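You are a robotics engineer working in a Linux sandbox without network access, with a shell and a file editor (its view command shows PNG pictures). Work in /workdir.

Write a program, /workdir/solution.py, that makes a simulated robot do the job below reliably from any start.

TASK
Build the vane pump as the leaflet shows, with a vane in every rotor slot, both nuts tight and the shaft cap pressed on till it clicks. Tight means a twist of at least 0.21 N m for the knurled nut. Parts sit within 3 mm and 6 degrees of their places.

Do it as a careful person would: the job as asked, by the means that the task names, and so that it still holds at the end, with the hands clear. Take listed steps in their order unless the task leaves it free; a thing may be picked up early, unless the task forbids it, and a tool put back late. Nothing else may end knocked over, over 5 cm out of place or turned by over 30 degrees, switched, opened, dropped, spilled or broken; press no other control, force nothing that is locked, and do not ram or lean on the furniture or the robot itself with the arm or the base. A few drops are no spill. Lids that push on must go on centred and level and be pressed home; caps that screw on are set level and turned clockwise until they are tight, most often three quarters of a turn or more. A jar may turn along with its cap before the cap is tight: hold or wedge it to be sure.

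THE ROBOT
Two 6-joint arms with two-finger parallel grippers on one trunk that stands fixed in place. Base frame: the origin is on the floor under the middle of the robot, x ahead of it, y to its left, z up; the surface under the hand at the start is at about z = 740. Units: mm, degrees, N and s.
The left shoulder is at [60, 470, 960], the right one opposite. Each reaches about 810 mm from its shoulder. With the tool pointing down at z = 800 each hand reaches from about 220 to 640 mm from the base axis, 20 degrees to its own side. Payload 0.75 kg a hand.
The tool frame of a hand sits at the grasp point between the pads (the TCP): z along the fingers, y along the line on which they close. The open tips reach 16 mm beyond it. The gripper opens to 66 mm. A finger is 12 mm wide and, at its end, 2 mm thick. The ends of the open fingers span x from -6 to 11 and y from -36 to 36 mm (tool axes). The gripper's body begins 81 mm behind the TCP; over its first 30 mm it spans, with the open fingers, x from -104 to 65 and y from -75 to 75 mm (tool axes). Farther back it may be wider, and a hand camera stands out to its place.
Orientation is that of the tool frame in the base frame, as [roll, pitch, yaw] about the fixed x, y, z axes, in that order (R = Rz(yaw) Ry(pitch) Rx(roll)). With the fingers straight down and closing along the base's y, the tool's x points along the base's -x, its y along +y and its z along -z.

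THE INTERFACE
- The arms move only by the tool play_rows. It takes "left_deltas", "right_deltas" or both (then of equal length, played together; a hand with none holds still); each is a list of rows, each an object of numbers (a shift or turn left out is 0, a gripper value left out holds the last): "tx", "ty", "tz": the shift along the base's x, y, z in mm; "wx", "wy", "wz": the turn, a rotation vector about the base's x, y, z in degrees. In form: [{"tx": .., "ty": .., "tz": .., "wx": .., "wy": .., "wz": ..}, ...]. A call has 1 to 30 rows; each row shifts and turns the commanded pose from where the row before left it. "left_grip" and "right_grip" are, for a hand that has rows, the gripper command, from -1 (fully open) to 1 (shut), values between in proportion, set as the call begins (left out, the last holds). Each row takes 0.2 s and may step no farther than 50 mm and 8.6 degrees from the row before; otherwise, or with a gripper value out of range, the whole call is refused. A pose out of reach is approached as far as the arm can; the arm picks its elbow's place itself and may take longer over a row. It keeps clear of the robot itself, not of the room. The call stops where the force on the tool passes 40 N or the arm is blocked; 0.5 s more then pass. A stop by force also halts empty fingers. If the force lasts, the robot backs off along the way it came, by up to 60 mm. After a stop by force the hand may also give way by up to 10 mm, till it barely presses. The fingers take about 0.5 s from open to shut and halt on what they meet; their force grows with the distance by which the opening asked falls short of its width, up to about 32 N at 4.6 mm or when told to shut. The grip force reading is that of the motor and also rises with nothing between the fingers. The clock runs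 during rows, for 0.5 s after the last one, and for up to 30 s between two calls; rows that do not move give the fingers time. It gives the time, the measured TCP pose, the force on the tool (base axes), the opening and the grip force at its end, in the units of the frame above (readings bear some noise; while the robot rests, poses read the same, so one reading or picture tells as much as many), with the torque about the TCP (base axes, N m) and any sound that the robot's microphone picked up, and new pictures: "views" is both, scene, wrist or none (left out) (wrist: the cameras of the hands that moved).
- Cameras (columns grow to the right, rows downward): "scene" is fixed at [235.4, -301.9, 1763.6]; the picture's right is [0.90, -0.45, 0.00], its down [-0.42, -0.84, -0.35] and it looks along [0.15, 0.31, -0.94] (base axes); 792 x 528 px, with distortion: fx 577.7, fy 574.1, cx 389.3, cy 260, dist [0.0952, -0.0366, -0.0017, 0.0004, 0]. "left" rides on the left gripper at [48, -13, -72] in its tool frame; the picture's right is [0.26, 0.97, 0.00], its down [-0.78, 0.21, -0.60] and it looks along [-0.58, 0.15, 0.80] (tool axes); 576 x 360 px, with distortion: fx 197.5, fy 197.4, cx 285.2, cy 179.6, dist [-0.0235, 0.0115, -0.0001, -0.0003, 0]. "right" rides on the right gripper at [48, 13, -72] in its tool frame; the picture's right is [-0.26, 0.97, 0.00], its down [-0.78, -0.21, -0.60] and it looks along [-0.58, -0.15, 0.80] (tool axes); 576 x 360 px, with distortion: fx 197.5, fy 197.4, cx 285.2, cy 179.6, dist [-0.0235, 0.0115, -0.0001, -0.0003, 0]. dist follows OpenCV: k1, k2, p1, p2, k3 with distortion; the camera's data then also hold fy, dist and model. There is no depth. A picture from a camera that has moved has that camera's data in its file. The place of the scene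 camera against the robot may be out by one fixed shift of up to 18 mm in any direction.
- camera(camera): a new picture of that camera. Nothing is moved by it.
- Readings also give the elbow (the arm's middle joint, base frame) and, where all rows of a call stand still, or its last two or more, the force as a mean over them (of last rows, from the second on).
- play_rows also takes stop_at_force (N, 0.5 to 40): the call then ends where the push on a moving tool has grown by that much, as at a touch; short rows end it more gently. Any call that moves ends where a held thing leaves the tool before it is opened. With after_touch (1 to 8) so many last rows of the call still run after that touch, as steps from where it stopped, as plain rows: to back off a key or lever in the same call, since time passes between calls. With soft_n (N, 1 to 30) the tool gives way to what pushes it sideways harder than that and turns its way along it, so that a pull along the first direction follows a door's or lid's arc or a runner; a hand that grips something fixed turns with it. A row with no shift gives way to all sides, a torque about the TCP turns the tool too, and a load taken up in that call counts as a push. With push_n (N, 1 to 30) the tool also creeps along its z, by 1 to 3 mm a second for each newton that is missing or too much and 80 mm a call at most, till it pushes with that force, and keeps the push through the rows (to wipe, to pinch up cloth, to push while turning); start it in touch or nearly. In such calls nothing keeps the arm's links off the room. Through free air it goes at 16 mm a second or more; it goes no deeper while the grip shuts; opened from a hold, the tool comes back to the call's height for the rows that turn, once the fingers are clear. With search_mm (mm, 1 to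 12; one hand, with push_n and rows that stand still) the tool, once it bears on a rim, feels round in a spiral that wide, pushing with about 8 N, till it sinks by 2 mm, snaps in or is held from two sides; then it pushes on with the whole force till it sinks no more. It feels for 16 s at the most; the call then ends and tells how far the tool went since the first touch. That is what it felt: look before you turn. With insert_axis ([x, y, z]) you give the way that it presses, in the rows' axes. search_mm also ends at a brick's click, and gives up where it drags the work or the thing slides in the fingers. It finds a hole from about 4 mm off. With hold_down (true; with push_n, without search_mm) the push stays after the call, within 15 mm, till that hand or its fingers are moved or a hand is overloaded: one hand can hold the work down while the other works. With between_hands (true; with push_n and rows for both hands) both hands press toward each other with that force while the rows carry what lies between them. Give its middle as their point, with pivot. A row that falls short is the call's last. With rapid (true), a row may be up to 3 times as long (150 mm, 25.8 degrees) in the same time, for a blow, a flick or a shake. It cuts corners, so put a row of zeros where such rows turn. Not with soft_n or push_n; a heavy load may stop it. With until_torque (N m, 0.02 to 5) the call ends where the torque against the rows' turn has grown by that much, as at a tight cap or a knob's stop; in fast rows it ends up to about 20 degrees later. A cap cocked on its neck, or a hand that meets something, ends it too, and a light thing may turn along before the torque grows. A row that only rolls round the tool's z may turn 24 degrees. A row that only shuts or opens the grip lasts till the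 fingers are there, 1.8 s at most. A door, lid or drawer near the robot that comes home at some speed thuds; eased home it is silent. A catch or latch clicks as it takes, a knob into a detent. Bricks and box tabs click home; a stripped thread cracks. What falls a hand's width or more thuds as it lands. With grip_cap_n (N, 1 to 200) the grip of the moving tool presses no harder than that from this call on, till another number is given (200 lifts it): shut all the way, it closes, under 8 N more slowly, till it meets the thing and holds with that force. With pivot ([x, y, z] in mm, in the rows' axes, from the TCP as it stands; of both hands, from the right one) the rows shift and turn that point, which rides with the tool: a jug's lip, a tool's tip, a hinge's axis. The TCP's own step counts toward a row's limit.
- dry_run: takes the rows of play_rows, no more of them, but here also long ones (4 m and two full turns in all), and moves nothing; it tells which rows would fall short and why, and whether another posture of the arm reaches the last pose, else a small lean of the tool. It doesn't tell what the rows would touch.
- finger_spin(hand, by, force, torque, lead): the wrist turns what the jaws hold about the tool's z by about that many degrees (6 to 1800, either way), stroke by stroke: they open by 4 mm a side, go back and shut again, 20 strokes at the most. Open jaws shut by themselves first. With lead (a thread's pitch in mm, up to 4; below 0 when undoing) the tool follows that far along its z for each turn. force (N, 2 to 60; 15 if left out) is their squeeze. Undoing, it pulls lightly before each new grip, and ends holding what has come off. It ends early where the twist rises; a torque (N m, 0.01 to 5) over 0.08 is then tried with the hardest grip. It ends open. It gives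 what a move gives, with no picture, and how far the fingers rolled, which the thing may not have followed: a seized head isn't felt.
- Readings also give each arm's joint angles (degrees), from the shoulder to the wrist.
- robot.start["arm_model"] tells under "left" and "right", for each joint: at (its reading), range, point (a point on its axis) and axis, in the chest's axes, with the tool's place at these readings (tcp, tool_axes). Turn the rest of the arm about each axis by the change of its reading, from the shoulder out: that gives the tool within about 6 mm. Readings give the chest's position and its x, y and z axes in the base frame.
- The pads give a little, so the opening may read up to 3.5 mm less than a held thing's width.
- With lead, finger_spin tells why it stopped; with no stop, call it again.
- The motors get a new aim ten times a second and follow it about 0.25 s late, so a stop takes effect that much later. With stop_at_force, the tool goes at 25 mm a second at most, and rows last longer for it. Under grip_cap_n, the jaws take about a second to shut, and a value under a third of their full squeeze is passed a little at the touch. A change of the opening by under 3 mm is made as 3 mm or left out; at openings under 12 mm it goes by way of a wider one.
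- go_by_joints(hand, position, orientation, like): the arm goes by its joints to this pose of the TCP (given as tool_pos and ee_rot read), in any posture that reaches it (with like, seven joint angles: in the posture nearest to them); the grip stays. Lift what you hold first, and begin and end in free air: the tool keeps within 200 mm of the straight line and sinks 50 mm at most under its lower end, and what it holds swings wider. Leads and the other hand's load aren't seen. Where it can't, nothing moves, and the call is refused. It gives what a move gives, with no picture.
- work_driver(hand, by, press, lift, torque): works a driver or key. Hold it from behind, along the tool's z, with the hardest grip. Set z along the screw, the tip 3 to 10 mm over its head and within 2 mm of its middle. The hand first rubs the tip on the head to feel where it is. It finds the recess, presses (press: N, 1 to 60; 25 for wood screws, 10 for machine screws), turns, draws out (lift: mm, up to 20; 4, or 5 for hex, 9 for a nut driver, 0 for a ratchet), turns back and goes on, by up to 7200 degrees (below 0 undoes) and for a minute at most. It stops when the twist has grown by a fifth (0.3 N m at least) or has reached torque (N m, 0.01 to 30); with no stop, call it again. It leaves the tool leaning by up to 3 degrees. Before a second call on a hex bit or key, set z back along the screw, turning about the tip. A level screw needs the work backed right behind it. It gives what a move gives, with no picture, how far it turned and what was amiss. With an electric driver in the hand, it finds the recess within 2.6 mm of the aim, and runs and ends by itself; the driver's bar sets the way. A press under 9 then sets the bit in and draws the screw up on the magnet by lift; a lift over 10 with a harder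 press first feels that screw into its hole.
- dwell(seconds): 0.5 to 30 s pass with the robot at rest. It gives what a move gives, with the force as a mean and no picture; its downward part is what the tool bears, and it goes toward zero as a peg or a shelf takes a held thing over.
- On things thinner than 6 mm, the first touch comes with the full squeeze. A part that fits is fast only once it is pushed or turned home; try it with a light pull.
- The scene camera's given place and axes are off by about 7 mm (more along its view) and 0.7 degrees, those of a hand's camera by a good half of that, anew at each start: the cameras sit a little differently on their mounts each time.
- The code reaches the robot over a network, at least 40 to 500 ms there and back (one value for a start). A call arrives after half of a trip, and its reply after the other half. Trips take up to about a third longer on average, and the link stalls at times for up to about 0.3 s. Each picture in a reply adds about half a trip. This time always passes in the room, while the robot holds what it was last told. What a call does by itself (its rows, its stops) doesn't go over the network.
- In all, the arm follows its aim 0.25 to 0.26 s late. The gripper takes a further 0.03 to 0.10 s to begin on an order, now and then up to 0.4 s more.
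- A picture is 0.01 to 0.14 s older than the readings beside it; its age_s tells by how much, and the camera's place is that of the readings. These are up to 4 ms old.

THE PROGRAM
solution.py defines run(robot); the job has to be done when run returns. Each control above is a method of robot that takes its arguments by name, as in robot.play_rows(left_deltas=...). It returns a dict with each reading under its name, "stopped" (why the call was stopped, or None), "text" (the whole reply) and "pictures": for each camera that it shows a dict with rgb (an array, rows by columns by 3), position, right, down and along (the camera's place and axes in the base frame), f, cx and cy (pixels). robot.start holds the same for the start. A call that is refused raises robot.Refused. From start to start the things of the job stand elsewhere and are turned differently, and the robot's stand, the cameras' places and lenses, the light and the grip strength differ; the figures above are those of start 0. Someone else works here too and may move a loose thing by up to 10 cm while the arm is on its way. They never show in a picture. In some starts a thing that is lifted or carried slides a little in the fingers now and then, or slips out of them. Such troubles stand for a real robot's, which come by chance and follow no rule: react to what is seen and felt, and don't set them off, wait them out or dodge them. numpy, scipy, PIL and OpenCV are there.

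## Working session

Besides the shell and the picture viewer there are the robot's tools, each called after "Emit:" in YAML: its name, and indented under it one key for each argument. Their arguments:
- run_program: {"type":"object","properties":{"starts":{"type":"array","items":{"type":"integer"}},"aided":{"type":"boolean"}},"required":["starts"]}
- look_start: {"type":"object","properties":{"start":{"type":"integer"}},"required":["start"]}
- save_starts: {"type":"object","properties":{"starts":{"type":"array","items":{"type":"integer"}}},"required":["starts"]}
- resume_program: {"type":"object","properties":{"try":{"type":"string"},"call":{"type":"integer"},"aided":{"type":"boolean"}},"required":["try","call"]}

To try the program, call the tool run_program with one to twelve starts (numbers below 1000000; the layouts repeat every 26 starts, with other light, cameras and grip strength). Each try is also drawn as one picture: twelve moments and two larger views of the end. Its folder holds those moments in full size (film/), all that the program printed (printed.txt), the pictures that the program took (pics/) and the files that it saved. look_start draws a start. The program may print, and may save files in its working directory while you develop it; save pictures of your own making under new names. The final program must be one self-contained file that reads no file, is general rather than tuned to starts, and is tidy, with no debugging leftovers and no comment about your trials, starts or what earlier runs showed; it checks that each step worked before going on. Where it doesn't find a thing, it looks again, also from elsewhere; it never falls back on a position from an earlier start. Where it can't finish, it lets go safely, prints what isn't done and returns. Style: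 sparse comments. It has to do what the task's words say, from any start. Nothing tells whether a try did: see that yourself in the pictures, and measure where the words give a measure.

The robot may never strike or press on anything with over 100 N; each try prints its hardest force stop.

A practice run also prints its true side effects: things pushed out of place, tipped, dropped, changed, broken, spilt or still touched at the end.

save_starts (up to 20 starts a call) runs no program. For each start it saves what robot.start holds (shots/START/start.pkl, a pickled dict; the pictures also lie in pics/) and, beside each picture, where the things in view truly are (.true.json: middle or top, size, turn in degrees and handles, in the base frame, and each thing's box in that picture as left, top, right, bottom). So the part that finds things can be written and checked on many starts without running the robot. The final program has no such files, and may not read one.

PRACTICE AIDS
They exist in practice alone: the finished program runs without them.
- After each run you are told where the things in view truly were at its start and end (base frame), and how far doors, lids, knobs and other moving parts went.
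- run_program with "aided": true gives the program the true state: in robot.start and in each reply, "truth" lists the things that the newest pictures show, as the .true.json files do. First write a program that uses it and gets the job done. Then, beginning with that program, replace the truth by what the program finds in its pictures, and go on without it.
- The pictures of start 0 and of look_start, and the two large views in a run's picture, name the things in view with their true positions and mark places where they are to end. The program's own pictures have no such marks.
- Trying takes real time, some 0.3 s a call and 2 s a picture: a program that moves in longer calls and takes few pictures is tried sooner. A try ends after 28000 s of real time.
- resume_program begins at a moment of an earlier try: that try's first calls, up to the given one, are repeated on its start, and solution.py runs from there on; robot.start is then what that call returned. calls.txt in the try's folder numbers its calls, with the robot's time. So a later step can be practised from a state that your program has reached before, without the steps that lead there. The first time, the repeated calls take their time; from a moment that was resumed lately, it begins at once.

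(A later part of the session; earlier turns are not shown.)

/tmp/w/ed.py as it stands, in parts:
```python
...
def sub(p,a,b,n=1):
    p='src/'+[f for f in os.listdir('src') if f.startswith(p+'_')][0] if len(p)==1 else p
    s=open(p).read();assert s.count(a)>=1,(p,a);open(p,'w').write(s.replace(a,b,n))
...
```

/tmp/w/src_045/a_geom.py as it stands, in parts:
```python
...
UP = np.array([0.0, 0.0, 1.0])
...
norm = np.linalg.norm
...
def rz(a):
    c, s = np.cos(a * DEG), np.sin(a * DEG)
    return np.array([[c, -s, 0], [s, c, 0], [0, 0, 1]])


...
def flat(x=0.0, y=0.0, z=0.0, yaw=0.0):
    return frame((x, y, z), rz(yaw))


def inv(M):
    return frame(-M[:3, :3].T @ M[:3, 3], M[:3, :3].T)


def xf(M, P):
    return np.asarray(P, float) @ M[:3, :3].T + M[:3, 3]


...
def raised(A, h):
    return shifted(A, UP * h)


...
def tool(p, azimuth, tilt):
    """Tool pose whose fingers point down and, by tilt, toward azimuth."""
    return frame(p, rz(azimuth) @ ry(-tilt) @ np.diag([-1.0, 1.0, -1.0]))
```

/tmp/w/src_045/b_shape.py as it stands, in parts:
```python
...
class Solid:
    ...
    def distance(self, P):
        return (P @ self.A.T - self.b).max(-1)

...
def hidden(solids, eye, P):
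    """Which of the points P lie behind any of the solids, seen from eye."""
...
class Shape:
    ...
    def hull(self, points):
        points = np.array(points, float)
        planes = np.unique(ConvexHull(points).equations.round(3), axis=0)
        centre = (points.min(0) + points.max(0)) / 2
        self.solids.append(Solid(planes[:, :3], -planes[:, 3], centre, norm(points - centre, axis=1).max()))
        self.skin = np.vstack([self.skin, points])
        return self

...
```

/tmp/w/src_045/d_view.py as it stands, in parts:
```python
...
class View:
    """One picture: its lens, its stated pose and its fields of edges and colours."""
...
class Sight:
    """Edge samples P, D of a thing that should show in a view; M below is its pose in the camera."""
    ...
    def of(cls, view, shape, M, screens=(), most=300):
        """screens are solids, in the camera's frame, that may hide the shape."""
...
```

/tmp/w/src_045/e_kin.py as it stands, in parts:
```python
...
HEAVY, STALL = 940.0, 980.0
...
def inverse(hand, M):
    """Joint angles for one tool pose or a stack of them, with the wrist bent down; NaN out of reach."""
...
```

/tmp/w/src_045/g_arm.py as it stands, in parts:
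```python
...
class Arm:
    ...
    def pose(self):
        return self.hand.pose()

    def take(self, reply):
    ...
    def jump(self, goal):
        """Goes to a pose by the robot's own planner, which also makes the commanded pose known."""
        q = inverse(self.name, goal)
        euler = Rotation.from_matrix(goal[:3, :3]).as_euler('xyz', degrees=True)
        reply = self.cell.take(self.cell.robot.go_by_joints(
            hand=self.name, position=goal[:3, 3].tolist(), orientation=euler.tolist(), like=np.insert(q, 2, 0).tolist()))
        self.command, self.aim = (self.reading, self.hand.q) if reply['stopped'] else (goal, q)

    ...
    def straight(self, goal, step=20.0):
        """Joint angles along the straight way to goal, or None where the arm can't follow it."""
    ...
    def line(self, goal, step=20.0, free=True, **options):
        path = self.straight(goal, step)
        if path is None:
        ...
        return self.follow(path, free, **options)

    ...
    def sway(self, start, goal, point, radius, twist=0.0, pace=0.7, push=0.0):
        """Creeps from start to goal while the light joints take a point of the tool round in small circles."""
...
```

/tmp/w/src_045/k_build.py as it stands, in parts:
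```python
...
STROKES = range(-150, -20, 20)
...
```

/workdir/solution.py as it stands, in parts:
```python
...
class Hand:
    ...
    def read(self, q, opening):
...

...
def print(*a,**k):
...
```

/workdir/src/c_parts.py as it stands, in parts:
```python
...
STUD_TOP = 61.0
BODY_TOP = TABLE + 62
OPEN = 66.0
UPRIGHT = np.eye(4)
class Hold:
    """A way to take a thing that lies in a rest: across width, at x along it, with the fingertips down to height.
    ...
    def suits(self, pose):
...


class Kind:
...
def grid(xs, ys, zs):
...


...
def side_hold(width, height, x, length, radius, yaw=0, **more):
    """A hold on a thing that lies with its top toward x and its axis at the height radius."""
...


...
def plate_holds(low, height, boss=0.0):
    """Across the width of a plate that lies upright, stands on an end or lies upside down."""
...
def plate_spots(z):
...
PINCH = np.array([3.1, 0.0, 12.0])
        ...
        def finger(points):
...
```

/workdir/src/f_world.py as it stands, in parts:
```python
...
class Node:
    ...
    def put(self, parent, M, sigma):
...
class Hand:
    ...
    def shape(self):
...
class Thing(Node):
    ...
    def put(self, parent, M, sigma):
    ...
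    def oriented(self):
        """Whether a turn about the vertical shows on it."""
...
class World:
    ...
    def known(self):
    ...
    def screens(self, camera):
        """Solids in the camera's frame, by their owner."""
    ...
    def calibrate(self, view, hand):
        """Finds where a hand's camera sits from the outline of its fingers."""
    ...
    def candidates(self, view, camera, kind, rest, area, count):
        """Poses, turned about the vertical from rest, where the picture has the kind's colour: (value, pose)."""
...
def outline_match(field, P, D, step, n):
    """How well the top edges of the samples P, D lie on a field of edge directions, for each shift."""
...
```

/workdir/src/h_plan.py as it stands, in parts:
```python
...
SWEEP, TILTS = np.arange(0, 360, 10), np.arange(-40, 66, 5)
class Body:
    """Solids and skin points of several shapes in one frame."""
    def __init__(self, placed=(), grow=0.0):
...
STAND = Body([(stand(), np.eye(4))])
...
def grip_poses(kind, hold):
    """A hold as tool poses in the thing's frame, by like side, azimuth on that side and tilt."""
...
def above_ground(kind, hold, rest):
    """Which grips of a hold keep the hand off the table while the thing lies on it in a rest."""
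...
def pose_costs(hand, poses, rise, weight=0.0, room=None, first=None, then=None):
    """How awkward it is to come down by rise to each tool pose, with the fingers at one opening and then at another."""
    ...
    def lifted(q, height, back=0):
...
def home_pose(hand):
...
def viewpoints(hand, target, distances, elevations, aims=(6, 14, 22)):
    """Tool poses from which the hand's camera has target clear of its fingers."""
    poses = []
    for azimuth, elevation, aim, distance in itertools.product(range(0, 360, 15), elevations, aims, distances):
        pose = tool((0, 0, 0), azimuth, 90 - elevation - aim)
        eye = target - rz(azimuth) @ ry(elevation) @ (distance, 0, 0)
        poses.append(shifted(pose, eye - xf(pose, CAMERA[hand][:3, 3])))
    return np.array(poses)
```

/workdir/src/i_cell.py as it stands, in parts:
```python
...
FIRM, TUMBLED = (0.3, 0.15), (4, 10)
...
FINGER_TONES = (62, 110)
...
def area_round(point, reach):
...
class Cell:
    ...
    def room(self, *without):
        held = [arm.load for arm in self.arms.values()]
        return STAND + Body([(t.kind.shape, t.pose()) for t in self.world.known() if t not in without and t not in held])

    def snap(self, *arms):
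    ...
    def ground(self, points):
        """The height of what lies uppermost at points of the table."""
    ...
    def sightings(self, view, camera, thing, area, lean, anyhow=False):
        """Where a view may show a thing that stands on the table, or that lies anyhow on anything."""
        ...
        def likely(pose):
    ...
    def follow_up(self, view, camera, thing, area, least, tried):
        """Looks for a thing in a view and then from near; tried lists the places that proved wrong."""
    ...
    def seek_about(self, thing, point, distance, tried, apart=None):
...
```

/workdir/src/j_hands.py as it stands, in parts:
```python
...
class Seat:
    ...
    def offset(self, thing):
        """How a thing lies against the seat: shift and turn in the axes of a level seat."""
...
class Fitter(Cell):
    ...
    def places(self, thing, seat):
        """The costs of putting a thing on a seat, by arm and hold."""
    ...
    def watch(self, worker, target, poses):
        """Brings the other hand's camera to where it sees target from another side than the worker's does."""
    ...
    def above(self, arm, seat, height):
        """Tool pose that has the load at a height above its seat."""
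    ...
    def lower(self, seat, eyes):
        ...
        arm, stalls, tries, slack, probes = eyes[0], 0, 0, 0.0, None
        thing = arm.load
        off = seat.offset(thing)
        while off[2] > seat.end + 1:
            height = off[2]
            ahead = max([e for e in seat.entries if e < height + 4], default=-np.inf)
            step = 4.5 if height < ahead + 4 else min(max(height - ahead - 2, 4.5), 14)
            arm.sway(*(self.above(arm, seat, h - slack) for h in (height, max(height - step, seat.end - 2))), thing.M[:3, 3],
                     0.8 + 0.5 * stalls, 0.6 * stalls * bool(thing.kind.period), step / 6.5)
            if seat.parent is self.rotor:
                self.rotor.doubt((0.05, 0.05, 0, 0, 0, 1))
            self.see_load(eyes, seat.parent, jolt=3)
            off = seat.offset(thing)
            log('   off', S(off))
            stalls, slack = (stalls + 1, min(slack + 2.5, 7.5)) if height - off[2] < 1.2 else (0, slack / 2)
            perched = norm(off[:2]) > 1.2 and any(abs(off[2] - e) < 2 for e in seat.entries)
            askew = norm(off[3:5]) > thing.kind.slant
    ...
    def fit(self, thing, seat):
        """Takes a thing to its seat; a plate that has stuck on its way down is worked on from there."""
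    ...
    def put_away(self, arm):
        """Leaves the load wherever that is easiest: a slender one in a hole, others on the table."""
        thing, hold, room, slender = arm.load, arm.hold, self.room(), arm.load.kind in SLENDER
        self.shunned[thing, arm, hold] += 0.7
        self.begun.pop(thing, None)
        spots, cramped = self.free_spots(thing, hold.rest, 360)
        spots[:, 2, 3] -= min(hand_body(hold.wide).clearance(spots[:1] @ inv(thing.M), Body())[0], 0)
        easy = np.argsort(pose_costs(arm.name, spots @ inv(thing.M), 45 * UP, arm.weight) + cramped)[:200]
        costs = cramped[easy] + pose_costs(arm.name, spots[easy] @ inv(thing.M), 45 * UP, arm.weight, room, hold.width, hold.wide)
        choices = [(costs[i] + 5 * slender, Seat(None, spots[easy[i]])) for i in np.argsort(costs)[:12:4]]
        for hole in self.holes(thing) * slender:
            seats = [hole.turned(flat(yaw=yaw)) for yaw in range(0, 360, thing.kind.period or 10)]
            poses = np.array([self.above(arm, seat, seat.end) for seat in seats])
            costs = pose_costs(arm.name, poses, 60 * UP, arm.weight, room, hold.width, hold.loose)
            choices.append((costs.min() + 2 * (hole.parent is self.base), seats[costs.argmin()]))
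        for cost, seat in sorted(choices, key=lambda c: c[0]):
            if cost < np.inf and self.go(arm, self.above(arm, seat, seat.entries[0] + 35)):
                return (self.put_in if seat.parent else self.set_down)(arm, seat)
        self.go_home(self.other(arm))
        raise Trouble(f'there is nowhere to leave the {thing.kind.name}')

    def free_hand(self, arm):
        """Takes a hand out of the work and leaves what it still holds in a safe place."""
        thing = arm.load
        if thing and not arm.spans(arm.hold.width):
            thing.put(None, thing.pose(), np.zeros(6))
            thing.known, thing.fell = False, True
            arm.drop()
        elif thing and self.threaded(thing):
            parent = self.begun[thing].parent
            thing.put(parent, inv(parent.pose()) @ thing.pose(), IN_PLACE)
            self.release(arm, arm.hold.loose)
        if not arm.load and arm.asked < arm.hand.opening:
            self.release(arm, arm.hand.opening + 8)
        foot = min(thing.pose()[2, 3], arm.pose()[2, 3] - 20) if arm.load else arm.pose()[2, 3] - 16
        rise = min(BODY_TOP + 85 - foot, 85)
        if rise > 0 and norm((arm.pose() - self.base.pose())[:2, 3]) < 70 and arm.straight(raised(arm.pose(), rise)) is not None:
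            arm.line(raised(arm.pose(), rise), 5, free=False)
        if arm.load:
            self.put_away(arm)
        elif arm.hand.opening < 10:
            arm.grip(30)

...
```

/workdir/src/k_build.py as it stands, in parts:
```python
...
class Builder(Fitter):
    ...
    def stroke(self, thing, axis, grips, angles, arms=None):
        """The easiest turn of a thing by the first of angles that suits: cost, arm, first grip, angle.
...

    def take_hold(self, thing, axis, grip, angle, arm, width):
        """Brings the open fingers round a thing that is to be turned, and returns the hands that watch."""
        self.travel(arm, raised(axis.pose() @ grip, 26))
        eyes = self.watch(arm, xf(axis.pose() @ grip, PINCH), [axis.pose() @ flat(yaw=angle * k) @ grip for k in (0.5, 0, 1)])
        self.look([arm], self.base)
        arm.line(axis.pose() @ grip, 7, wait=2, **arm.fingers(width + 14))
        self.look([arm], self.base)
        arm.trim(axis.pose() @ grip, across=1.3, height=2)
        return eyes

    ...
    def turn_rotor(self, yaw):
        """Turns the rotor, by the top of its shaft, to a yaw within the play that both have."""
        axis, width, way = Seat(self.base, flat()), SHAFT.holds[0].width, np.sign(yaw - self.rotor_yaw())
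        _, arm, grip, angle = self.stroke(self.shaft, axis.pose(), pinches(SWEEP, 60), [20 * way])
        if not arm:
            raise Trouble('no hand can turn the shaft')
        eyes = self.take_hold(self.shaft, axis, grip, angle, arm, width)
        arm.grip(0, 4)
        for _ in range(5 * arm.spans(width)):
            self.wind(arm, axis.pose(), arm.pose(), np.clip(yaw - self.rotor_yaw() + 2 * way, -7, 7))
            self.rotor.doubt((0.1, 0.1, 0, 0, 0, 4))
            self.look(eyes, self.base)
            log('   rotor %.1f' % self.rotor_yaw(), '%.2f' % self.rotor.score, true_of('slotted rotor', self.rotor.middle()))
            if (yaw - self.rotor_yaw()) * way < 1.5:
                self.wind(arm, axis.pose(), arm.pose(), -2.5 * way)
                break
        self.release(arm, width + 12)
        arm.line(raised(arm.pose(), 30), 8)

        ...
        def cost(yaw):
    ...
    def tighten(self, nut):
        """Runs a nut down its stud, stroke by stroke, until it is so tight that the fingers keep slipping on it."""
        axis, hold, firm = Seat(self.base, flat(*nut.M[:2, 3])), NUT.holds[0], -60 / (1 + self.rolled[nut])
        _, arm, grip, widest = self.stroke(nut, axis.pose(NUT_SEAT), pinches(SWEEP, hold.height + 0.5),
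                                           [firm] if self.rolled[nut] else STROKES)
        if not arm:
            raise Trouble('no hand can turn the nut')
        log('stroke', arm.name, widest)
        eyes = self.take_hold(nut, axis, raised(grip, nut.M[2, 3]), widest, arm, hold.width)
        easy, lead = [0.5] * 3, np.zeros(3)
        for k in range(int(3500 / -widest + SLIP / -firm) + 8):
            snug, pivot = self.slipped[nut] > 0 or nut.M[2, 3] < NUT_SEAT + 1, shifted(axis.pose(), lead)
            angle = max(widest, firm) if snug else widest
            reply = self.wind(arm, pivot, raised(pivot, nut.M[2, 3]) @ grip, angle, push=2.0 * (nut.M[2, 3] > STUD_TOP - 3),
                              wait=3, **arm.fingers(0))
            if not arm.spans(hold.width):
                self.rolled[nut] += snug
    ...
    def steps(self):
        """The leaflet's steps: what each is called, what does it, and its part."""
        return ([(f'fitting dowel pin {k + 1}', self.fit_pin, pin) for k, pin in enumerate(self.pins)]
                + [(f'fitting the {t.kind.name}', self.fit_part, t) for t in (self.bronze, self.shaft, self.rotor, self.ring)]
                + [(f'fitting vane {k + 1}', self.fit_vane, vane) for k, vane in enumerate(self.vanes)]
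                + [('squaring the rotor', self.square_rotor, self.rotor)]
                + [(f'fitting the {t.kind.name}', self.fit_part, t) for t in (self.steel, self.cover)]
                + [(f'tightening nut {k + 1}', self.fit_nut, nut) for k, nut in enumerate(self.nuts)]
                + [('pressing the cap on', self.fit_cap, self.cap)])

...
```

```bash
cd /workdir; cat src/a_geom.py src/b_shape.py src/e_kin.py; my/build.sh; awk 'length>130{print FILENAME":"FNR": "length}' solution.py | wc -l;  awk 'length>120' solution.py | wc -l; wc solution.py; python - <<'E'
import ast,collections,re
s=open('/workdir/solution.py').read();t=ast.parse(s)
names=collections.Counter(re.findall(r'[A-Za-z_]\w*',s))
for n in ast.walk(t):
    if isinstance(n,(ast.FunctionDef,ast.ClassDef)) and names[n.name]<2: print('unused def',n.name)
    if isinstance(n,ast.FunctionDef):
        st={x.id for x in ast.walk(n) if isinstance(x,ast.Name) and isinstance(x.ctx,ast.Store)}|{a.arg for a in n.args.args}
        ld={x.id for x in ast.walk(n) if isinstance(x,ast.Name) and isinstance(x.ctx,ast.Load)}
        u=st-ld-{'_','self','cls'}
        if u: print(n.name,'unused',u)
    if isinstance(n,ast.Attribute) and isinstance(n.ctx,ast.Store) and names[n.attr]<2: print('attr',n.attr)
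for n in t.body:
    for x in ast.walk(n) if isinstance(n,ast.Assign) else []:
        if isinstance(x,ast.Name) and isinstance(x.ctx,ast.Store) and names[x.id]<2: print('global',x.id)
    if isinstance(n,(ast.Import,ast.ImportFrom)):
        for a in n.names:
            if names[a.asname or a.name]<2: print('import',a.name)
E
```

```text
"""Builds the vane pump: one hand carries and fits each part while the other watches it."""
import collections
import dataclasses
import functools
import itertools

import cv2
import numpy as np
from scipy.optimize import linear_sum_assignment
from scipy.spatial import ConvexHull
from scipy.spatial.distance import cdist
from scipy.spatial.transform import Rotation

# ---------------------------------------------------------------- geometry (mm, degrees)

TABLE = 740.0
UP = np.array([0.0, 0.0, 1.0])
DEG = np.pi / 180
norm = np.linalg.norm


def rx(a):
    c, s = np.cos(a * DEG), np.sin(a * DEG)
    return np.array([[1, 0, 0], [0, c, -s], [0, s, c]])


def ry(a):
    c, s = np.cos(a * DEG), np.sin(a * DEG)
    return np.array([[c, 0, s], [0, 1, 0], [-s, 0, c]])


def rz(a):
    c, s = np.cos(a * DEG), np.sin(a * DEG)
    return np.array([[c, -s, 0], [s, c, 0], [0, 0, 1]])


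def frame(p=(0, 0, 0), R=None):
    M = np.eye(4)
    M[:3, 3] = p
    if R is not None:
        M[:3, :3] = R
    return M


def flat(x=0.0, y=0.0, z=0.0, yaw=0.0):
    return frame((x, y, z), rz(yaw))


def inv(M):
    return frame(-M[:3, :3].T @ M[:3, 3], M[:3, :3].T)


def xf(M, P):
    return np.asarray(P, float) @ M[:3, :3].T + M[:3, 3]


def turn(w):
    return cv2.Rodrigues(np.asarray(w, float) * DEG)[0]


def delta(A, B):
    """Shift and turn, in the outer axes, that take pose A to pose B."""
    w = cv2.Rodrigues(B[:3, :3] @ A[:3, :3].T)[0][:, 0] / DEG
    return np.concatenate([B[:3, 3] - A[:3, 3], w])


def moved(A, d):
    return frame(A[:3, 3] + d[:3], turn(d[3:]) @ A[:3, :3])


def nudge(d):
    return frame(d[:3], turn(d[3:]))


def local_delta(A, B):
    return delta(np.eye(4), inv(A) @ B)


def shifted(A, d):
    return frame(A[:3, 3] + d, A[:3, :3])


def raised(A, h):
    return shifted(A, UP * h)


def skew(v):
    return np.array([[0, -v[2], v[1]], [v[2], 0, -v[0]], [-v[1], v[0], 0]])


def adjoint(M):
    """Takes a small shift and turn in M's axes to the outer axes."""
    out = np.zeros((6, 6))
    out[:3, :3] = out[3:, 3:] = M[:3, :3]
    out[:3, 3:] = skew(M[:3, 3]) @ M[:3, :3] * DEG
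    return out


def wrap(a, period=360):
    return (a + period / 2) % period - period / 2


def heading(v):
    return np.arctan2(v[1], v[0]) / DEG


def yaw_of(M):
    return heading(M[:3, 0])


def tilt_of(M):
    return np.arccos(np.clip(M[2, 2], -1, 1)) / DEG


def tool(p, azimuth, tilt):
    """Tool pose whose fingers point down and, by tilt, toward azimuth."""
    return frame(p, rz(azimuth) @ ry(-tilt) @ np.diag([-1.0, 1.0, -1.0]))


# ---------------------------------------------------------------- shapes

SPACING = 2.0
FAN = np.arange(16) * np.pi / 8
FACES = np.vstack([np.c_[np.cos(FAN), np.sin(FAN), 0 * FAN], UP, -UP])


class Solid:
    """A convex body, A p <= b; inset is how far inside it its own edge samples may lie."""

    def __init__(self, A, b, centre, radius, inset=0.0):
        self.A, self.b, self.centre, self.radius, self.inset = A, b, np.asarray(centre, float), radius, inset

    def at(self, M, grow=0.0):
        A = self.A @ M[:3, :3].T
        return Solid(A, self.b + A @ M[:3, 3] + grow, xf(M, self.centre), self.radius + 2 * grow, self.inset)

    def distance(self, P):
        return (P @ self.A.T - self.b).max(-1)

    def hides(self, eye, P):
        rate = (P - eye) @ self.A.T
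        t = (self.b - self.inset - 0.45 - self.A @ eye) / np.where(np.abs(rate) < 1e-9, 1e-9, rate)
        return np.where(rate < 0, t, 0).max(1).clip(0) < np.where(rate >= 0, t, 1).min(1).clip(None, 1)


def hidden(solids, eye, P):
    """Which of the points P lie behind any of the solids, seen from eye."""
    out = np.zeros(len(P), bool)
    if len(P) and solids:
        ray, c = P - eye, np.array([s.centre for s in solids]) - eye
        along, length = c @ ray.T, (ray * ray).sum(1)
        t = np.clip(along / length, 0, 1)
        near = (c * c).sum(1)[:, None] - 2 * t * along + t * t * length < np.array([[s.radius ** 2] for s in solids])
        for k in np.flatnonzero(near.any(1)):
            i = np.flatnonzero(near[k] & ~out)
            out[i] = solids[k].hides(eye, P[i])
    return out


class Shape:
    """A thing as edge samples (to fit it), solids and skin points (for sight lines and clearance)."""

    def __init__(self):
        self.P, self.D, self.skin = np.zeros((0, 3)), np.zeros((0, 3)), np.zeros((0, 3))
        self.solids, self.drums = [], []

    def line(self, a, b):
        a, b = np.asarray(a, float), np.asarray(b, float)
        n = int(norm(b - a) / SPACING + 0.5)
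        if n:
            self.P = np.vstack([self.P, a + np.outer((np.arange(n) + 0.5) / n, b - a)])
            self.D = np.vstack([self.D, np.tile((b - a) / norm(b - a), (n, 1))])
        return self

    def path(self, points):
            self.line(a, b)
        return self

    def arc(self, at, r, z, a0=0, a1=360, r2=None):
        r2 = r2 or r
        n = max(int((a1 - a0) * DEG * r / SPACING + 0.5), int((a1 - a0) / 30), 1)
        a = (a0 + (np.arange(n) + 0.5) / n * (a1 - a0)) * DEG
        D = np.c_[-r * np.sin(a), r2 * np.cos(a), 0 * a]
        self.P = np.vstack([self.P, np.c_[at[0] + r * np.cos(a), at[1] + r2 * np.sin(a), 0 * a + z]])
        self.D = np.vstack([self.D, D / norm(D, axis=1)[:, None]])
        return self

    def loop(self, hx, hy, r, z, at=(0, 0)):
        x, y = at
        for k, (sx, sy) in enumerate(((1, 1), (-1, 1), (-1, -1), (1, -1))):
            if r > 1:
                self.arc((x + sx * (hx - r), y + sy * (hy - r)), r, z, 90 * k, 90 * k + 90)
        for s in (1, -1):
            self.line((x - hx + r, y + s * hy, z), (x + hx - r, y + s * hy, z))
            self.line((x + s * hx, y - hy + r, z), (x + s * hx, y + hy - r, z))
        return self

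    def block(self, hx, hy, r, z0, z1, at=(0, 0), edges='tbs', bevel=0.0):
        """Upright block with round corners; edges names what shows of it: top, bottom, sides."""
        for name, z in (('t', z1 - bevel), ('b', z0 + bevel)):
            if name in edges:
                self.loop(hx - bevel, hy - bevel, max(r - bevel, 0), z, at)
        centre, hz = np.array([*at, (z0 + z1) / 2]), (z1 - z0) / 2
        A = FACES if r > 1 else FACES[[0, 4, 8, 12, 16, 17]]
        self.solids.append(Solid(A, np.abs(A) @ (hx - r, hy - r, hz - r) + r + A @ centre, centre,
                                 norm([hx, hy, hz]), bevel))
        if 's' in edges:
            self.drums.append((centre, hx, hy, hz - bevel, r))
        rim = Shape().loop(hx, hy, r, 0, at).P[::2]
        levels = np.linspace(z1, z0, int(2 * hz / (6 if hx < 8 else 25)) + 2)
        self.skin = np.vstack([self.skin] + [rim + UP * z for z in levels])
        return self

    def rod(self, r, z0, z1, at=(0, 0), edges='tbs', bevel=0.0):
        return self.block(r, r, r, z0, z1, at, edges, bevel)

    def hull(self, points):
        points = np.array(points, float)
        planes = np.unique(ConvexHull(points).equations.round(3), axis=0)
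        centre = (points.min(0) + points.max(0)) / 2
        self.solids.append(Solid(planes[:, :3], -planes[:, 3], centre, norm(points - centre, axis=1).max()))
        self.skin = np.vstack([self.skin, points])
        return self

    def outline(self, eye):
        """Edge samples, with the side outlines as they show from eye."""
        P, D = [self.P], [self.D]
        for centre, hx, hy, hz, r in self.drums:
            e = eye - centre
            n = max(int(2 * hz / SPACING), 1)
            z = ((np.arange(n) + 0.5) / n * 2 - 1) * max(hz - 0.7, 0)
            for sx, sy in ((1, 1), (-1, 1), (-1, -1), (1, -1)):
                cx, cy = sx * (hx - r), sy * (hy - r)
                d = np.hypot(e[0] - cx, e[1] - cy)
                if d < r + 0.5:
                    continue
                for side in (1, -1):
                    a = np.arctan2(e[1] - cy, e[0] - cx) + side * np.arccos(r / d)
                    if np.cos(a) * sx >= 0 and np.sin(a) * sy >= 0:
                        P.append(centre + (cx + r * np.cos(a), cy + r * np.sin(a), 0) + np.outer(z, UP))
                        D.append(np.tile(UP, (n, 1)))
        return np.vstack(P), np.vstack(D)


# ---------------------------------------------------------------- the arms' kinematics

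SIDES = {'left': 1, 'right': -1}
LOWEST = np.array([-120, -70, 25, -170, 12, -170.0])
HIGHEST = np.array([120, 68.5, 170, 170, 122, 170.0])
CRANK, BONE, WRIST = 59.55, 300.0, 199.8
FLANGE = ry(90)
HEAVY, STALL = 940.0, 980.0


def shoulder(hand):
    return np.array([60, 470.0 * SIDES[hand], 960])


def chain(hand, q):
    """The tool's pose, and each joint's axis and a point on it."""
    s = -SIDES[hand]
    R1 = rz(s * q[0]) @ ry(q[1])
    R3 = R1 @ ry(q[2] - 90)
    R4 = R3 @ rx(s * q[3])
    R6 = R4 @ ry(q[4]) @ rx(s * q[5])
    top = shoulder(hand)
    elbow = top + R1 @ (CRANK, 0, BONE)
    wrist = elbow + R3[:, 0] * BONE
    axes = np.array([s * UP, R1[:, 1], R1[:, 1], s * R3[:, 0], R4[:, 1], s * R6[:, 0]])
    return frame(wrist + R6[:, 0] * WRIST, R6 @ FLANGE), axes, np.array([top, top, elbow, wrist, wrist, wrist])


def forward(hand, q):
    return chain(hand, q)[0]


def jacobian(hand, q, point):
    """Shift of a point that rides with the tool, and the tool's turn, per degree of each joint."""
    _, axes, points = chain(hand, q)
    return np.vstack([np.cross(axes, point - points).T * DEG, axes.T])


def inverse(hand, M):
    """Joint angles for one tool pose or a stack of them, with the wrist bent down; NaN out of reach."""
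    s = -SIDES[hand]
    w = M[..., :3, 3] - M[..., :3, 2] * WRIST - shoulder(hand)
    d, upper, crank = norm(w, axis=-1), np.hypot(CRANK, BONE), np.arctan2(CRANK, BONE)
    with np.errstate(invalid='ignore'):
        q2 = np.pi + crank - np.arccos((upper ** 2 + BONE ** 2 - d * d) / (2 * BONE * upper))
        q1 = (np.arctan2(np.hypot(w[..., 0], w[..., 1]), w[..., 2]) - crank
              - np.arccos((upper ** 2 + d * d - BONE ** 2) / (2 * upper * d)))
    q0, pitch = np.arctan2(w[..., 1], w[..., 0]), q1 + q2 - np.pi / 2
    x = np.stack([np.cos(q0) * np.cos(pitch), np.sin(q0) * np.cos(pitch), -np.sin(pitch)], -1)
    y = np.stack([-np.sin(q0), np.cos(q0), 0 * q0], -1)
    W = np.stack([x, y, np.cross(x, y)], -2) @ M[..., :3, :3] @ FLANGE.T
    return np.stack([s * q0, q1, q2, s * np.arctan2(W[..., 1, 0], -W[..., 2, 0]), np.arccos(np.clip(W[..., 0, 0], -1, 1)),
                     s * np.arctan2(W[..., 0, 1], W[..., 0, 2])], -1) / DEG


def burden(hand, M, weight):
    """The moment on the shoulder, as a lever, at tool poses M. Past HEAVY it lifts only slowly, past STALL not at all."""
    along = M[..., :2, 2]
    wrist = M[..., :2, 3] - WRIST * along - shoulder(hand)[:2]
    r = norm(wrist, axis=-1)
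    return r + (0.28 + 0.105 * weight) * (r + WRIST * (along * wrist).sum(-1) / r)


def by_elbow(hand, M, lean):
    """Joint angles with the shoulder at lean that give the tool pose M but for a shift outward."""
    w = M[:3, 3] - M[:3, 2] * WRIST - shoulder(hand)
    x, _, z = ry(lean) @ (CRANK, 0, BONE)
    r = x + np.sqrt(max(BONE ** 2 - (w[2] - z) ** 2, 0))
    return inverse(hand, shifted(M, np.r_[w[:2], 0] * (r / norm(w[:2]) - 1)))


def strain(q):
    """0 for an easy posture, rising toward the joints' ends, full stretch and a straight wrist; inf beyond."""
    with np.errstate(invalid='ignore'):
        room = np.minimum(q - LOWEST, HIGHEST - q)
        cost = (np.maximum(1 - room / (10, 8, 25, 25, 18, 15), 0) ** 2).sum(-1)
        return np.where((room >= 0).all(-1), cost, np.inf)


7
51
  2655  16716 132015 solution.py
unused def __add__
take_hold unused {'thing'}
```

```bash
cd /workdir; for f in src/*.py; do grep -vn '^ *log(' $f | awk -v f=${f:4:1} '{n=index($0,":"); if (length($0)-n>120) print f":"$0}'; done
```

```text
c:16:    def __init__(self, width, height, azimuths=(0,), curved=False, x=0.0, tilts=(-40, 65), roll=0, price=0.0, spare=False,
c:20:        self.wide, self.loose = min(width + (12 if x else 18), OPEN), min(width + (7 if curved or width > 20 else 4.5), OPEN)
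c:79:        s.path([(x * side, -29.1, z) for x, z in ((10.8, -2.8), (27.1, -2.8), (27.1, -10.4), (10.8, -10.4), (10.8, -2.8))])
c:127:    return [Hold(width, height, curved=True, roll=roll, price=abs(roll) / 12, spare=bool(roll)) for roll in (0, 8, -8, 15, -15)]
c:150:BASE = Kind('pump body', body(), 'dark', grid((-75, -40, 0, 40, 75), (-51, 49), [-47]) + grid((-80, 80), (-30, 0, 30), [-47]), 180)
c:153:LEAFLET = Kind('leaflet', leaflet(), 'paper', [(0.58 * z, y, z) for z in (8, 60, 120, 180) for y in range(-195, 196, 65)], 360)
c:156:SHAFT = Kind('shaft', shaft(), 'metal', grid([0], [0], range(5, 94, 7)), 60, 0.8, Hold(11.6, 70, range(0, 60, 10), True),
c:167:COVER = Kind('cover', plate(13, 0.6).rod(14.3, 13, 18.5, bevel=0.3).arc((0, 0), 5.9, 18.5), 'pale', plate_spots(13), 180, 2.0,
c:168:             *plate_holds(2.5, 18.5, 5.5), Hold(28.6, 13, range(0, 180, 20), True, tilts=(-30, 40), price=1.0, spare=True))
c:218:        s.hull(finger(waist + [(x, y, z) for x, z in ((29, -44), (36, -56), (35, -72), (20, -84), (-32, -65), (-28, -84))
e:52:    return np.stack([s * q0, q1, q2, s * np.arctan2(W[..., 1, 0], -W[..., 2, 0]), np.arccos(np.clip(W[..., 0, 0], -1, 1)),
e:57:    """The moment on the shoulder, as a lever, at tool poses M. Past HEAVY it lifts only slowly, past STALL not at all."""
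f:154:        return [s for owner, solids in self.screens(camera).items() if getattr(owner, 'kind', None) not in kinds for s in solids]
f:162:                sight = Sight.of(view, t.kind.shape, M, [s for o, solids in screens.items() if o is not t for s in solids])
f:212:        """Fits a group to a view. If it fits poorly, each widener makes room for a fit that has to be clearly better."""
f:274:                value = 0.4 * value + outline_match(ground, xf(flat(yaw=yaw), kind.shape.P), kind.shape.D @ rz(yaw).T, step, n)
f:283:        """Looks for a thing within area: a list of (score, pose, the level pose that it was sought from), the best first.
f:289:            places = [(value, pose) for value, pose in self.candidates(view, camera, kind, rest, area, count) if likely(pose)]
g:24:        self.lag_cov = np.array([np.diag(d) ** 2 for d in [(0.03, 0.03, 0), (0.3, 0.12, 1), (0.2, 0.1, 0)] + [(0.06, 0.06, 0)] * 3])
g:44:            hand=self.name, position=goal[:3, 3].tolist(), orientation=euler.tolist(), like=np.insert(q, 2, 0).tolist()))
h:98:        for opening, at, least, ample, price in ((first, near, -0.5, 4, 3), (then, near, -2.5, 3, 1), (first, above, 1, 10, 0.7)):
h:114:    """The first of the ways, given by corners, that is clear and within the shoulder's strength; else nearly so, or None."""
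h:152:        ways += [[a, lifted(a, *lift), lifted(b, height, 130), b] for lift in lifts + [(0, 60), (110, 160)] for height in (20, 60)]
h:159:    for height, aside, yaw in grid((0, 35, 65, 90), (0, 8, -8, 16, -16, 24, -24), (50, -50, 90, -90, 130, -130, 165, -165)):
h:179:    return [tool((230, 640 * side, 1020), 42 * side, -10), home_pose(hand), tool((250, 170 * side, 1060), -55 * side, -5)]
i:40:        return STAND + Body([(t.kind.shape, t.pose()) for t in self.world.known() if t not in without and t not in held])
i:116:                    done += self.world.calibrate(View(self.snap(arm)[arm], self.gains[arm.name], FINGER_TONES), arm.hand)
i:141:            under = self.ground(xf(pose, kind.spots)) - xf(pose, kind.shape.skin)[:, 2].min() if len(levels) > 1 else [0]
i:173:            cost += 8 * np.maximum((eyes - target) @ (apart - target) / norm(eyes - target, axis=1) / norm(apart - target) - 0.6, 0)
i:176:            screens, marks = [s for s in room.solids if s.distance(target) > 0], target + np.array(grid((-7, 0, 7), (-7, 0, 7), [1]))
i:205:        """Whether a loose plate is the one it is taken for; if the latest picture has another, that is entered instead."""
i:246:            guesses += [(f[1], way) for f in self.sightings(view, camera, thing, area_round(point, 45), TUMBLED, True)[:7]]
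i:287:        return bool(arm) and self.follow_up(self.views[arm], arm.hand.camera, thing, area_round(point, 160), 0.45, tried)
i:302:            if self.seek_about(thing, point, 200, tried) or self.seek_about(thing, point, 250, tried, camera.pose()[:3, 3]):
j:114:            first, second, clear = hold.suits(thing.pose()), (arm, hold) in places and hold.suits(rest), above_ground(kind, hold, rest)
j:117:                there[:, clear] = pose_costs(arm.name, spots[:, None] @ grip_poses(kind, hold)[clear], 45 * UP, kind.weight)
j:211:                 + pose_costs(arm.name, frame(push) @ starts, 35 * UP, 0, self.room(plate), 0, 0) for arm in self.arms.values()}
j:273:            cost[order] += [3 * (hidden(screens, eyes[i], marks) | hidden(fingers, lens, xf(inv(views[i]), marks))).mean()
j:327:            arm.sway(*(self.above(arm, seat, h - slack) for h in (height, max(height - step, seat.end - 2))), thing.M[:3, 3],
j:359:        points = xf(vane.pose(), grid((-3, 0, 3), [0], [22.4]) + grid((-3, 1, 5), (-5.5, 5.5), [22.4]) + grid((-9, 11.5), [0], [22.4]))
j:400:        thing.put(seat.parent, seat.M @ flat(yaw=seat.offset(thing)[5]), (0.2, 0.2, 0.2, 0.2, 0.2, 0.7 * thing.oriented()))
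j:453:        costs = cramped[easy] + pose_costs(arm.name, spots[easy] @ inv(thing.M), 45 * UP, arm.weight, room, hold.width, hold.wide)
j:481:        if rise > 0 and norm((arm.pose() - self.base.pose())[:2, 3]) < 70 and arm.straight(raised(arm.pose(), rise)) is not None:
k:46:            cost = pose_costs(arm.name, axis @ grips, 35 * UP, 0, self.room(thing), width + 14, width) + grips[..., 2, 0].clip(0)
k:51:                jumps = np.nan_to_num(np.abs(np.diff([np.roll(roll, -n, 0) for n in steps], axis=0))).max((0, -1), initial=0)
k:60:        path = inverse(arm.name, np.array([axis @ flat(yaw=angle * k / n) @ inv(axis) @ start for k in range(1, n + 1)]))
k:68:        eyes = self.watch(arm, xf(axis.pose() @ grip, PINCH), [axis.pose() @ flat(yaw=angle * k) @ grip for k in (0.5, 0, 1)])
k:120:            return min(c.min() + hold.price for (_, hold), c in self.places(vane, seat).items()) + 0.6 * (yaw is not None)
k:144:        _, _, grip, angle = self.stroke(nut, seat.pose(), np.array([[flat(yaw=a) @ inv(nut.M)] for a in SWEEP]), STROKES, [arm])
k:165:            reply = self.wind(arm, pivot, raised(pivot, nut.M[2, 3]) @ grip, angle, push=2.0 * (nut.M[2, 3] > STUD_TOP - 3),
k:226:                + [(f'fitting the {t.kind.name}', self.fit_part, t) for t in (self.bronze, self.shaft, self.rotor, self.ring)]
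```

```bash
cd /workdir; cp -r src /tmp/w/src_046; python - <<'E'
exec(open('/tmp/w/ed.py').read())
sub('c',"""    def __init__(self, width, height, azimuths=(0,), curved=False, x=0.0, tilts=(-40, 65), roll=0, price=0.0, spare=False,
                 rest=UPRIGHT):""","""    def __init__(self, width, height, azimuths=(0,), curved=False, x=0.0, tilts=(-40, 65), roll=0, price=0.0,
                 spare=False, rest=UPRIGHT):""")
sub('c',"""        self.wide, self.loose = min(width + (12 if x else 18), OPEN), min(width + (7 if curved or width > 20 else 4.5), OPEN)
""","""        self.wide = min(width + (12 if x else 18), OPEN)
        self.loose = min(width + (7 if curved or width > 20 else 4.5), OPEN)
""")
sub('c',"""        s.path([(x * side, -29.1, z) for x, z in ((10.8, -2.8), (27.1, -2.8), (27.1, -10.4), (10.8, -10.4), (10.8, -2.8))])
""","""        s.path([(x * side, -29.1, z) for x, z in zip((10.8, 27.1, 27.1, 10.8, 10.8), (-2.8, -2.8, -10.4, -10.4, -2.8))])
""")
sub('c',"price=abs(roll) / 12, spare=bool(roll)) for roll in","price=abs(roll) / 12, spare=bool(roll))\n            for roll in")
sub('c',"'dark', grid((-75, -40, 0, 40, 75)","'dark',\n            grid((-75, -40, 0, 40, 75)")
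sub('c',"'paper', [(0.58","'paper',\n               [(0.58")
sub('c',"""60, 0.8, Hold(11.6, 70, range(0, 60, 10), True),
             side_hold(""","""60, 0.8,
             Hold(11.6, 70, range(0, 60, 10), True), side_hold(""")
sub('c',"""'pale', plate_spots(13), 180, 2.0,
             *plate_holds(2.5, 18.5, 5.5), Hold(""","""'pale',
             plate_spots(13), 180, 2.0, *plate_holds(2.5, 18.5, 5.5),
             Hold(""")
sub('c',"""        s.hull(finger(waist + [(x, y, z) for x, z in ((29, -44), (36, -56), (35, -72), (20, -84), (-32, -65), (-28, -84))
                               for y in (6, 32)]))
""","""        knuckle = ((29, -44), (36, -56), (35, -72), (20, -84), (-32, -65), (-28, -84))
        s.hull(finger(waist + [(x, y, z) for x, z in knuckle for y in (6, 32)]))
""")
sub('e',"""-W[..., 2, 0]), np.arccos(np.clip(W[..., 0, 0], -1, 1)),
                     s * np""","""-W[..., 2, 0]),
                     np.arccos(np.clip(W[..., 0, 0], -1, 1)), s * np""")
sub('e',"The moment on the shoulder, as a lever, at tool poses M. Past HEAVY it lifts only slowly, past STALL not at all.","The shoulder's load, as a lever, at tool poses M. Past HEAVY it lifts only slowly, past STALL not at all.")
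sub('f',"self.screens(camera).items() if getattr(owner, 'kind', None) not in kinds for s in solids]","self.screens(camera).items()\n                if getattr(owner, 'kind', None) not in kinds for s in solids]")
sub('f',"""                sight = Sight.of(view, t.kind.shape, M, [s for o, solids in screens.items() if o is not t for s in solids])
""","""                others = [s for owner, solids in screens.items() if owner is not t for s in solids]
                sight = Sight.of(view, t.kind.shape, M, others)
""")
sub('f',"Fits a group to a view. If it fits poorly, each widener makes room for a fit that has to be clearly better.","Fits a group to a view. If it fits poorly, each widener makes room for a clearly better fit.")
sub('f',"""                value = 0.4 * value + outline_match(ground, xf(flat(yaw=yaw), kind.shape.P), kind.shape.D @ rz(yaw).T, step, n)
""","""                value = 0.4 * value + outline_match(ground, kind.shape.P @ rz(yaw).T, kind.shape.D @ rz(yaw).T, step, n)
""")
sub('f',"Looks for a thing within area: a list of (score, pose, the level pose that it was sought from), the best first.","Looks for a thing within area: a list of (score, pose, the level pose it was sought from), the best first.")
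sub('f',"places = [(value, pose) for value, pose in self.candidates(view, camera, kind, rest, area, count) if likely(pose)]","places = [c for c in self.candidates(view, camera, kind, rest, area, count) if likely(c[1])]")
sub('g',"""        self.lag_cov = np.array([np.diag(d) ** 2 for d in [(0.03, 0.03, 0), (0.3, 0.12, 1), (0.2, 0.1, 0)] + [(0.06, 0.06, 0)] * 3])
""","""        spreads = [(0.03, 0.03, 0), (0.3, 0.12, 1), (0.2, 0.1, 0)] + [(0.06, 0.06, 0)] * 3
        self.lag_cov = np.array([np.diag(spread) ** 2 for spread in spreads])
""")
sub('g',"""        reply = self.cell.take(self.cell.robot.go_by_joints(
            hand=self.name, position=goal[:3, 3].tolist(), orientation=euler.tolist(), like=np.insert(q, 2, 0).tolist()))
""","""        reply = self.cell.take(self.cell.robot.go_by_joints(hand=self.name, position=goal[:3, 3].tolist(),
                                                            orientation=euler.tolist(), like=np.insert(q, 2, 0).tolist()))
""".replace("""hand=self.name, position=goal[:3, 3].tolist(),
                                                            orientation=euler.tolist(), like=np.insert(q, 2, 0).tolist()))""","""
            hand=self.name, position=goal[:3, 3].tolist(), orientation=euler.tolist(),
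            like=np.insert(q, 2, 0).tolist()))"""))
sub('h',"(then, near, -2.5, 3, 1), (first, above, 1, 10, 0.7)):","(then, near, -2.5, 3, 1),\n                                                 (first, above, 1, 10, 0.7)):")
sub('h',"The first of the ways, given by corners, that is clear and within the shoulder's strength; else nearly so, or None.","The first way, given by corners, that is clear and within the shoulder's strength; else nearly so, or None.")
sub('h',"lifted(b, height, 130), b] for lift in","lifted(b, height, 130), b]\n                 for lift in")
sub('h',"""    for height, aside, yaw in grid((0, 35, 65, 90), (0, 8, -8, 16, -16, 24, -24), (50, -50, 90, -90, 130, -130, 165, -165)):
""","""    for height, aside, yaw in grid((0, 35, 65, 90), (0, 8, -8, 16, -16, 24, -24),
                                   (50, -50, 90, -90, 130, -130, 165, -165)):
""")
sub('h',"home_pose(hand), tool((250, 170","home_pose(hand),\n            tool((250, 170")
sub('i',"""        held = [arm.load for arm in self.arms.values()]
        return STAND + Body([(t.kind.shape, t.pose()) for t in self.world.known() if t not in without and t not in held])
""","""        without += tuple(arm.load for arm in self.arms.values())
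        return STAND + Body([(t.kind.shape, t.pose()) for t in self.world.known() if t not in without])
""")
sub('i',"""                    done += self.world.calibrate(View(self.snap(arm)[arm], self.gains[arm.name], FINGER_TONES), arm.hand)
""","""                    view = View(self.snap(arm)[arm], self.gains[arm.name], FINGER_TONES)
                    done += self.world.calibrate(view, arm.hand)
""")
sub('i',"""            under = self.ground(xf(pose, kind.spots)) - xf(pose, kind.shape.skin)[:, 2].min() if len(levels) > 1 else [0]
            return min(under) < 4 and max(under) > -4
""","""            if len(levels) == 1:
                return True
            under = self.ground(xf(pose, kind.spots)) - xf(pose, kind.shape.skin)[:, 2].min()
            return under.min() < 4 and under.max() > -4
""")
sub('i',"""            cost += 8 * np.maximum((eyes - target) @ (apart - target) / norm(eyes - target, axis=1) / norm(apart - target) - 0.6, 0)
""","""            alike = (eyes - target) @ (apart - target) / norm(eyes - target, axis=1) / norm(apart - target)
            cost += 8 * np.maximum(alike - 0.6, 0)
""")
sub('i',"""            screens, marks = [s for s in room.solids if s.distance(target) > 0], target + np.array(grid((-7, 0, 7), (-7, 0, 7), [1]))
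""","""            screens = [s for s in room.solids if s.distance(target) > 0]
            marks = target + np.array(grid((-7, 0, 7), (-7, 0, 7), [1]))
""")
sub('i',"Whether a loose plate is the one it is taken for; if the latest picture has another, that is entered instead.","Whether a loose plate is the one it is taken for; if the latest picture has another, that is entered.")
sub('i',"""            guesses += [(f[1], way) for f in self.sightings(view, camera, thing, area_round(point, 45), TUMBLED, True)[:7]]
""","""            found = self.sightings(view, camera, thing, area_round(point, 45), TUMBLED, True)
            guesses += [(pose, way) for _, pose, _ in found[:7]]
""")
sub('i',"""        return bool(arm) and self.follow_up(self.views[arm], arm.hand.camera, thing, area_round(point, 160), 0.45, tried)
""","""        return arm and self.follow_up(self.views[arm], arm.hand.camera, thing, area_round(point, 160), 0.45, tried)
""")
sub('i',"""            if self.seek_about(thing, point, 200, tried) or self.seek_about(thing, point, 250, tried, camera.pose()[:3, 3]):
""","""            if (self.seek_about(thing, point, 200, tried)
                    or self.seek_about(thing, point, 250, tried, camera.pose()[:3, 3])):
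""")
sub('j',"""            first, second, clear = hold.suits(thing.pose()), (arm, hold) in places and hold.suits(rest), above_ground(kind, hold, rest)
""","""            first, second = hold.suits(thing.pose()), (arm, hold) in places and hold.suits(rest)
            clear = above_ground(kind, hold, rest)
""")
sub('j',"""                there[:, clear] = pose_costs(arm.name, spots[:, None] @ grip_poses(kind, hold)[clear], 45 * UP, kind.weight)
""","""                grips = grip_poses(kind, hold)[clear]
                there[:, clear] = pose_costs(arm.name, spots[:, None] @ grips, 45 * UP, kind.weight)
""")
sub('j',"self.room(plate), 0, 0) for arm in self.arms.values()}","self.room(plate), 0, 0)\n                 for arm in self.arms.values()}")
sub('j',"""            cost[order] += [3 * (hidden(screens, eyes[i], marks) | hidden(fingers, lens, xf(inv(views[i]), marks))).mean()
                            for i in order]
""","""        for i in order:
            cost[i] += 3 * (hidden(screens, eyes[i], marks) | hidden(fingers, lens, xf(inv(views[i]), marks))).mean()
""")
sub('j',"""            arm.sway(*(self.above(arm, seat, h - slack) for h in (height, max(height - step, seat.end - 2))), thing.M[:3, 3],
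                     0.8 + 0.5 * stalls, 0.6 * stalls * bool(thing.kind.period), step / 6.5)
""","""            start, goal = (self.above(arm, seat, h - slack) for h in (height, max(height - step, seat.end - 2)))
            arm.sway(start, goal, thing.M[:3, 3], 0.8 + 0.5 * stalls, 0.6 * stalls * bool(thing.kind.period), step / 6.5)
""".replace("0.6 * stalls * bool(thing.kind.period), step / 6.5)","twist, step / 6.5)").replace("            arm.sway(start","            twist = 0.6 * stalls * bool(thing.kind.period)\n            arm.sway(start"))
sub('j',"""        points = xf(vane.pose(), grid((-3, 0, 3), [0], [22.4]) + grid((-3, 1, 5), (-5.5, 5.5), [22.4]) + grid((-9, 11.5), [0], [22.4]))
""","""        marks = grid((-3, 0, 3), [0], [0]) + grid((-3, 1, 5), (-5.5, 5.5), [0]) + grid((-9, 11.5), [0], [0])
        points = xf(vane.pose() @ flat(z=22.4), marks)
""")
sub('j',"""        thing.put(seat.parent, seat.M @ flat(yaw=seat.offset(thing)[5]), (0.2, 0.2, 0.2, 0.2, 0.2, 0.7 * thing.oriented()))
""","""        thing.put(seat.parent, seat.M @ flat(yaw=seat.offset(thing)[5]), [0.2] * 5 + [0.7 * thing.oriented()])
""")
sub('j',"""        easy = np.argsort(pose_costs(arm.name, spots @ inv(thing.M), 45 * UP, arm.weight) + cramped)[:200]
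        costs = cramped[easy] + pose_costs(arm.name, spots[easy] @ inv(thing.M), 45 * UP, arm.weight, room, hold.width, hold.wide)
""","""        poses = spots @ inv(thing.M)
        easy = np.argsort(pose_costs(arm.name, poses, 45 * UP, arm.weight) + cramped)[:200]
        costs = cramped[easy] + pose_costs(arm.name, poses[easy], 45 * UP, arm.weight, room, hold.width, hold.wide)
""")
sub('j',"""        rise = min(BODY_TOP + 85 - foot, 85)
        if rise > 0 and norm((arm.pose() - self.base.pose())[:2, 3]) < 70 and arm.straight(raised(arm.pose(), rise)) is not None:
            arm.line(raised(arm.pose(), rise), 5, free=False)
""","""        rise = min(BODY_TOP + 85 - foot, 85)
        clear = raised(arm.pose(), rise)
        if rise > 0 and norm((clear - self.base.pose())[:2, 3]) < 70 and arm.straight(clear) is not None:
            arm.line(clear, 5, free=False)
""")
sub('k',"""            cost = pose_costs(arm.name, axis @ grips, 35 * UP, 0, self.room(thing), width + 14, width) + grips[..., 2, 0].clip(0)
""","""            cost = pose_costs(arm.name, axis @ grips, 35 * UP, 0, self.room(thing), width + 14, width)
            cost += grips[..., 2, 0].clip(0)
""")
sub('k',"""                jumps = np.nan_to_num(np.abs(np.diff([np.roll(roll, -n, 0) for n in steps], axis=0))).max((0, -1), initial=0)
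""","""                jumps = np.abs(np.diff([np.roll(roll, -n, 0) for n in steps], axis=0))
                jumps = np.nan_to_num(jumps).max((0, -1), initial=0)
""")
sub('k',"""        path = inverse(arm.name, np.array([axis @ flat(yaw=angle * k / n) @ inv(axis) @ start for k in range(1, n + 1)]))
""","""        turns = np.array([flat(yaw=angle * k / n) for k in range(1, n + 1)])
        path = inverse(arm.name, axis @ turns @ inv(axis) @ start)
""")
sub('k',"""        eyes = self.watch(arm, xf(axis.pose() @ grip, PINCH), [axis.pose() @ flat(yaw=angle * k) @ grip for k in (0.5, 0, 1)])
""","""        poses = [axis.pose() @ flat(yaw=angle * k) @ grip for k in (0.5, 0, 1)]
        eyes = self.watch(arm, xf(axis.pose() @ grip, PINCH), poses)
""")
sub('k',"def take_hold(self, thing, axis,","def take_hold(self, axis,")
sub('k',"self.take_hold(self.shaft, axis,","self.take_hold(axis,")
sub('k',"self.take_hold(nut, axis,","self.take_hold(axis,")
sub('k',"""            return min(c.min() + hold.price for (_, hold), c in self.places(vane, seat).items()) + 0.6 * (yaw is not None)
""","""            least = min(costs.min() + hold.price for (_, hold), costs in self.places(vane, seat).items())
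            return least + 0.6 * (yaw is not None)
""")
sub('k',"""        _, _, grip, angle = self.stroke(nut, seat.pose(), np.array([[flat(yaw=a) @ inv(nut.M)] for a in SWEEP]), STROKES, [arm])
""","""        grips = np.array([[flat(yaw=a) @ inv(nut.M)] for a in SWEEP])
        _, _, grip, angle = self.stroke(nut, seat.pose(), grips, STROKES, [arm])
""")
sub('k',"""angle, push=2.0 * (nut.M[2, 3] > STUD_TOP - 3),
                              wait=3, **arm""","""angle,
                              push=2.0 * (nut.M[2, 3] > STUD_TOP - 3), wait=3, **arm""")
sub('k',"""                + [(f'fitting the {t.kind.name}', self.fit_part, t) for t in (self.bronze, self.shaft, self.rotor, self.ring)]
""","""                + fitting(self.bronze, self.shaft, self.rotor, self.ring)
""")
sub('k',"""                + [(f'fitting the {t.kind.name}', self.fit_part, t) for t in (self.steel, self.cover)]
""","""                + fitting(self.steel, self.cover)
""")
sub('k','''and its part."""
        return ([''','''and its part."""
        def fitting(*things):
            return [(f'fitting the {thing.kind.name}', self.fit_part, thing) for thing in things]

        return ([''')
sub('h',"    return np.array(poses)\n\n","    return np.array(poses)\n\n\n") if open('src/h_plan.py').read().endswith(')\n\n') else None
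E
for f in src/*.py; do tail -c 3 $f | xxd -p; grep -vn '^ *log(' $f | awk -v f=${f:4:1} '{n=index($0,":"); if (length($0)-n>120) print f":"$0}'; done; grep -n -A3 "go_by_joints" src/g_arm.py
```

```text
44:        reply = self.cell.take(self.cell.robot.go_by_joints(
45-            hand=self.name, position=goal[:3, 3].tolist(), orientation=euler.tolist(),
46-            like=np.insert(q, 2, 0).tolist()))
47-        self.command, self.aim = (self.reading, self.hand.q) if reply['stopped'] else (goal, q)bash: xxd: command not found
bash: xxd: command not found
bash: xxd: command not found
bash: xxd: command not found
bash: xxd: command not found
bash: xxd: command not found
bash: xxd: command not found
bash: xxd: command not found
bash: xxd: command not found
bash: xxd: command not found
bash: xxd: command not found
```

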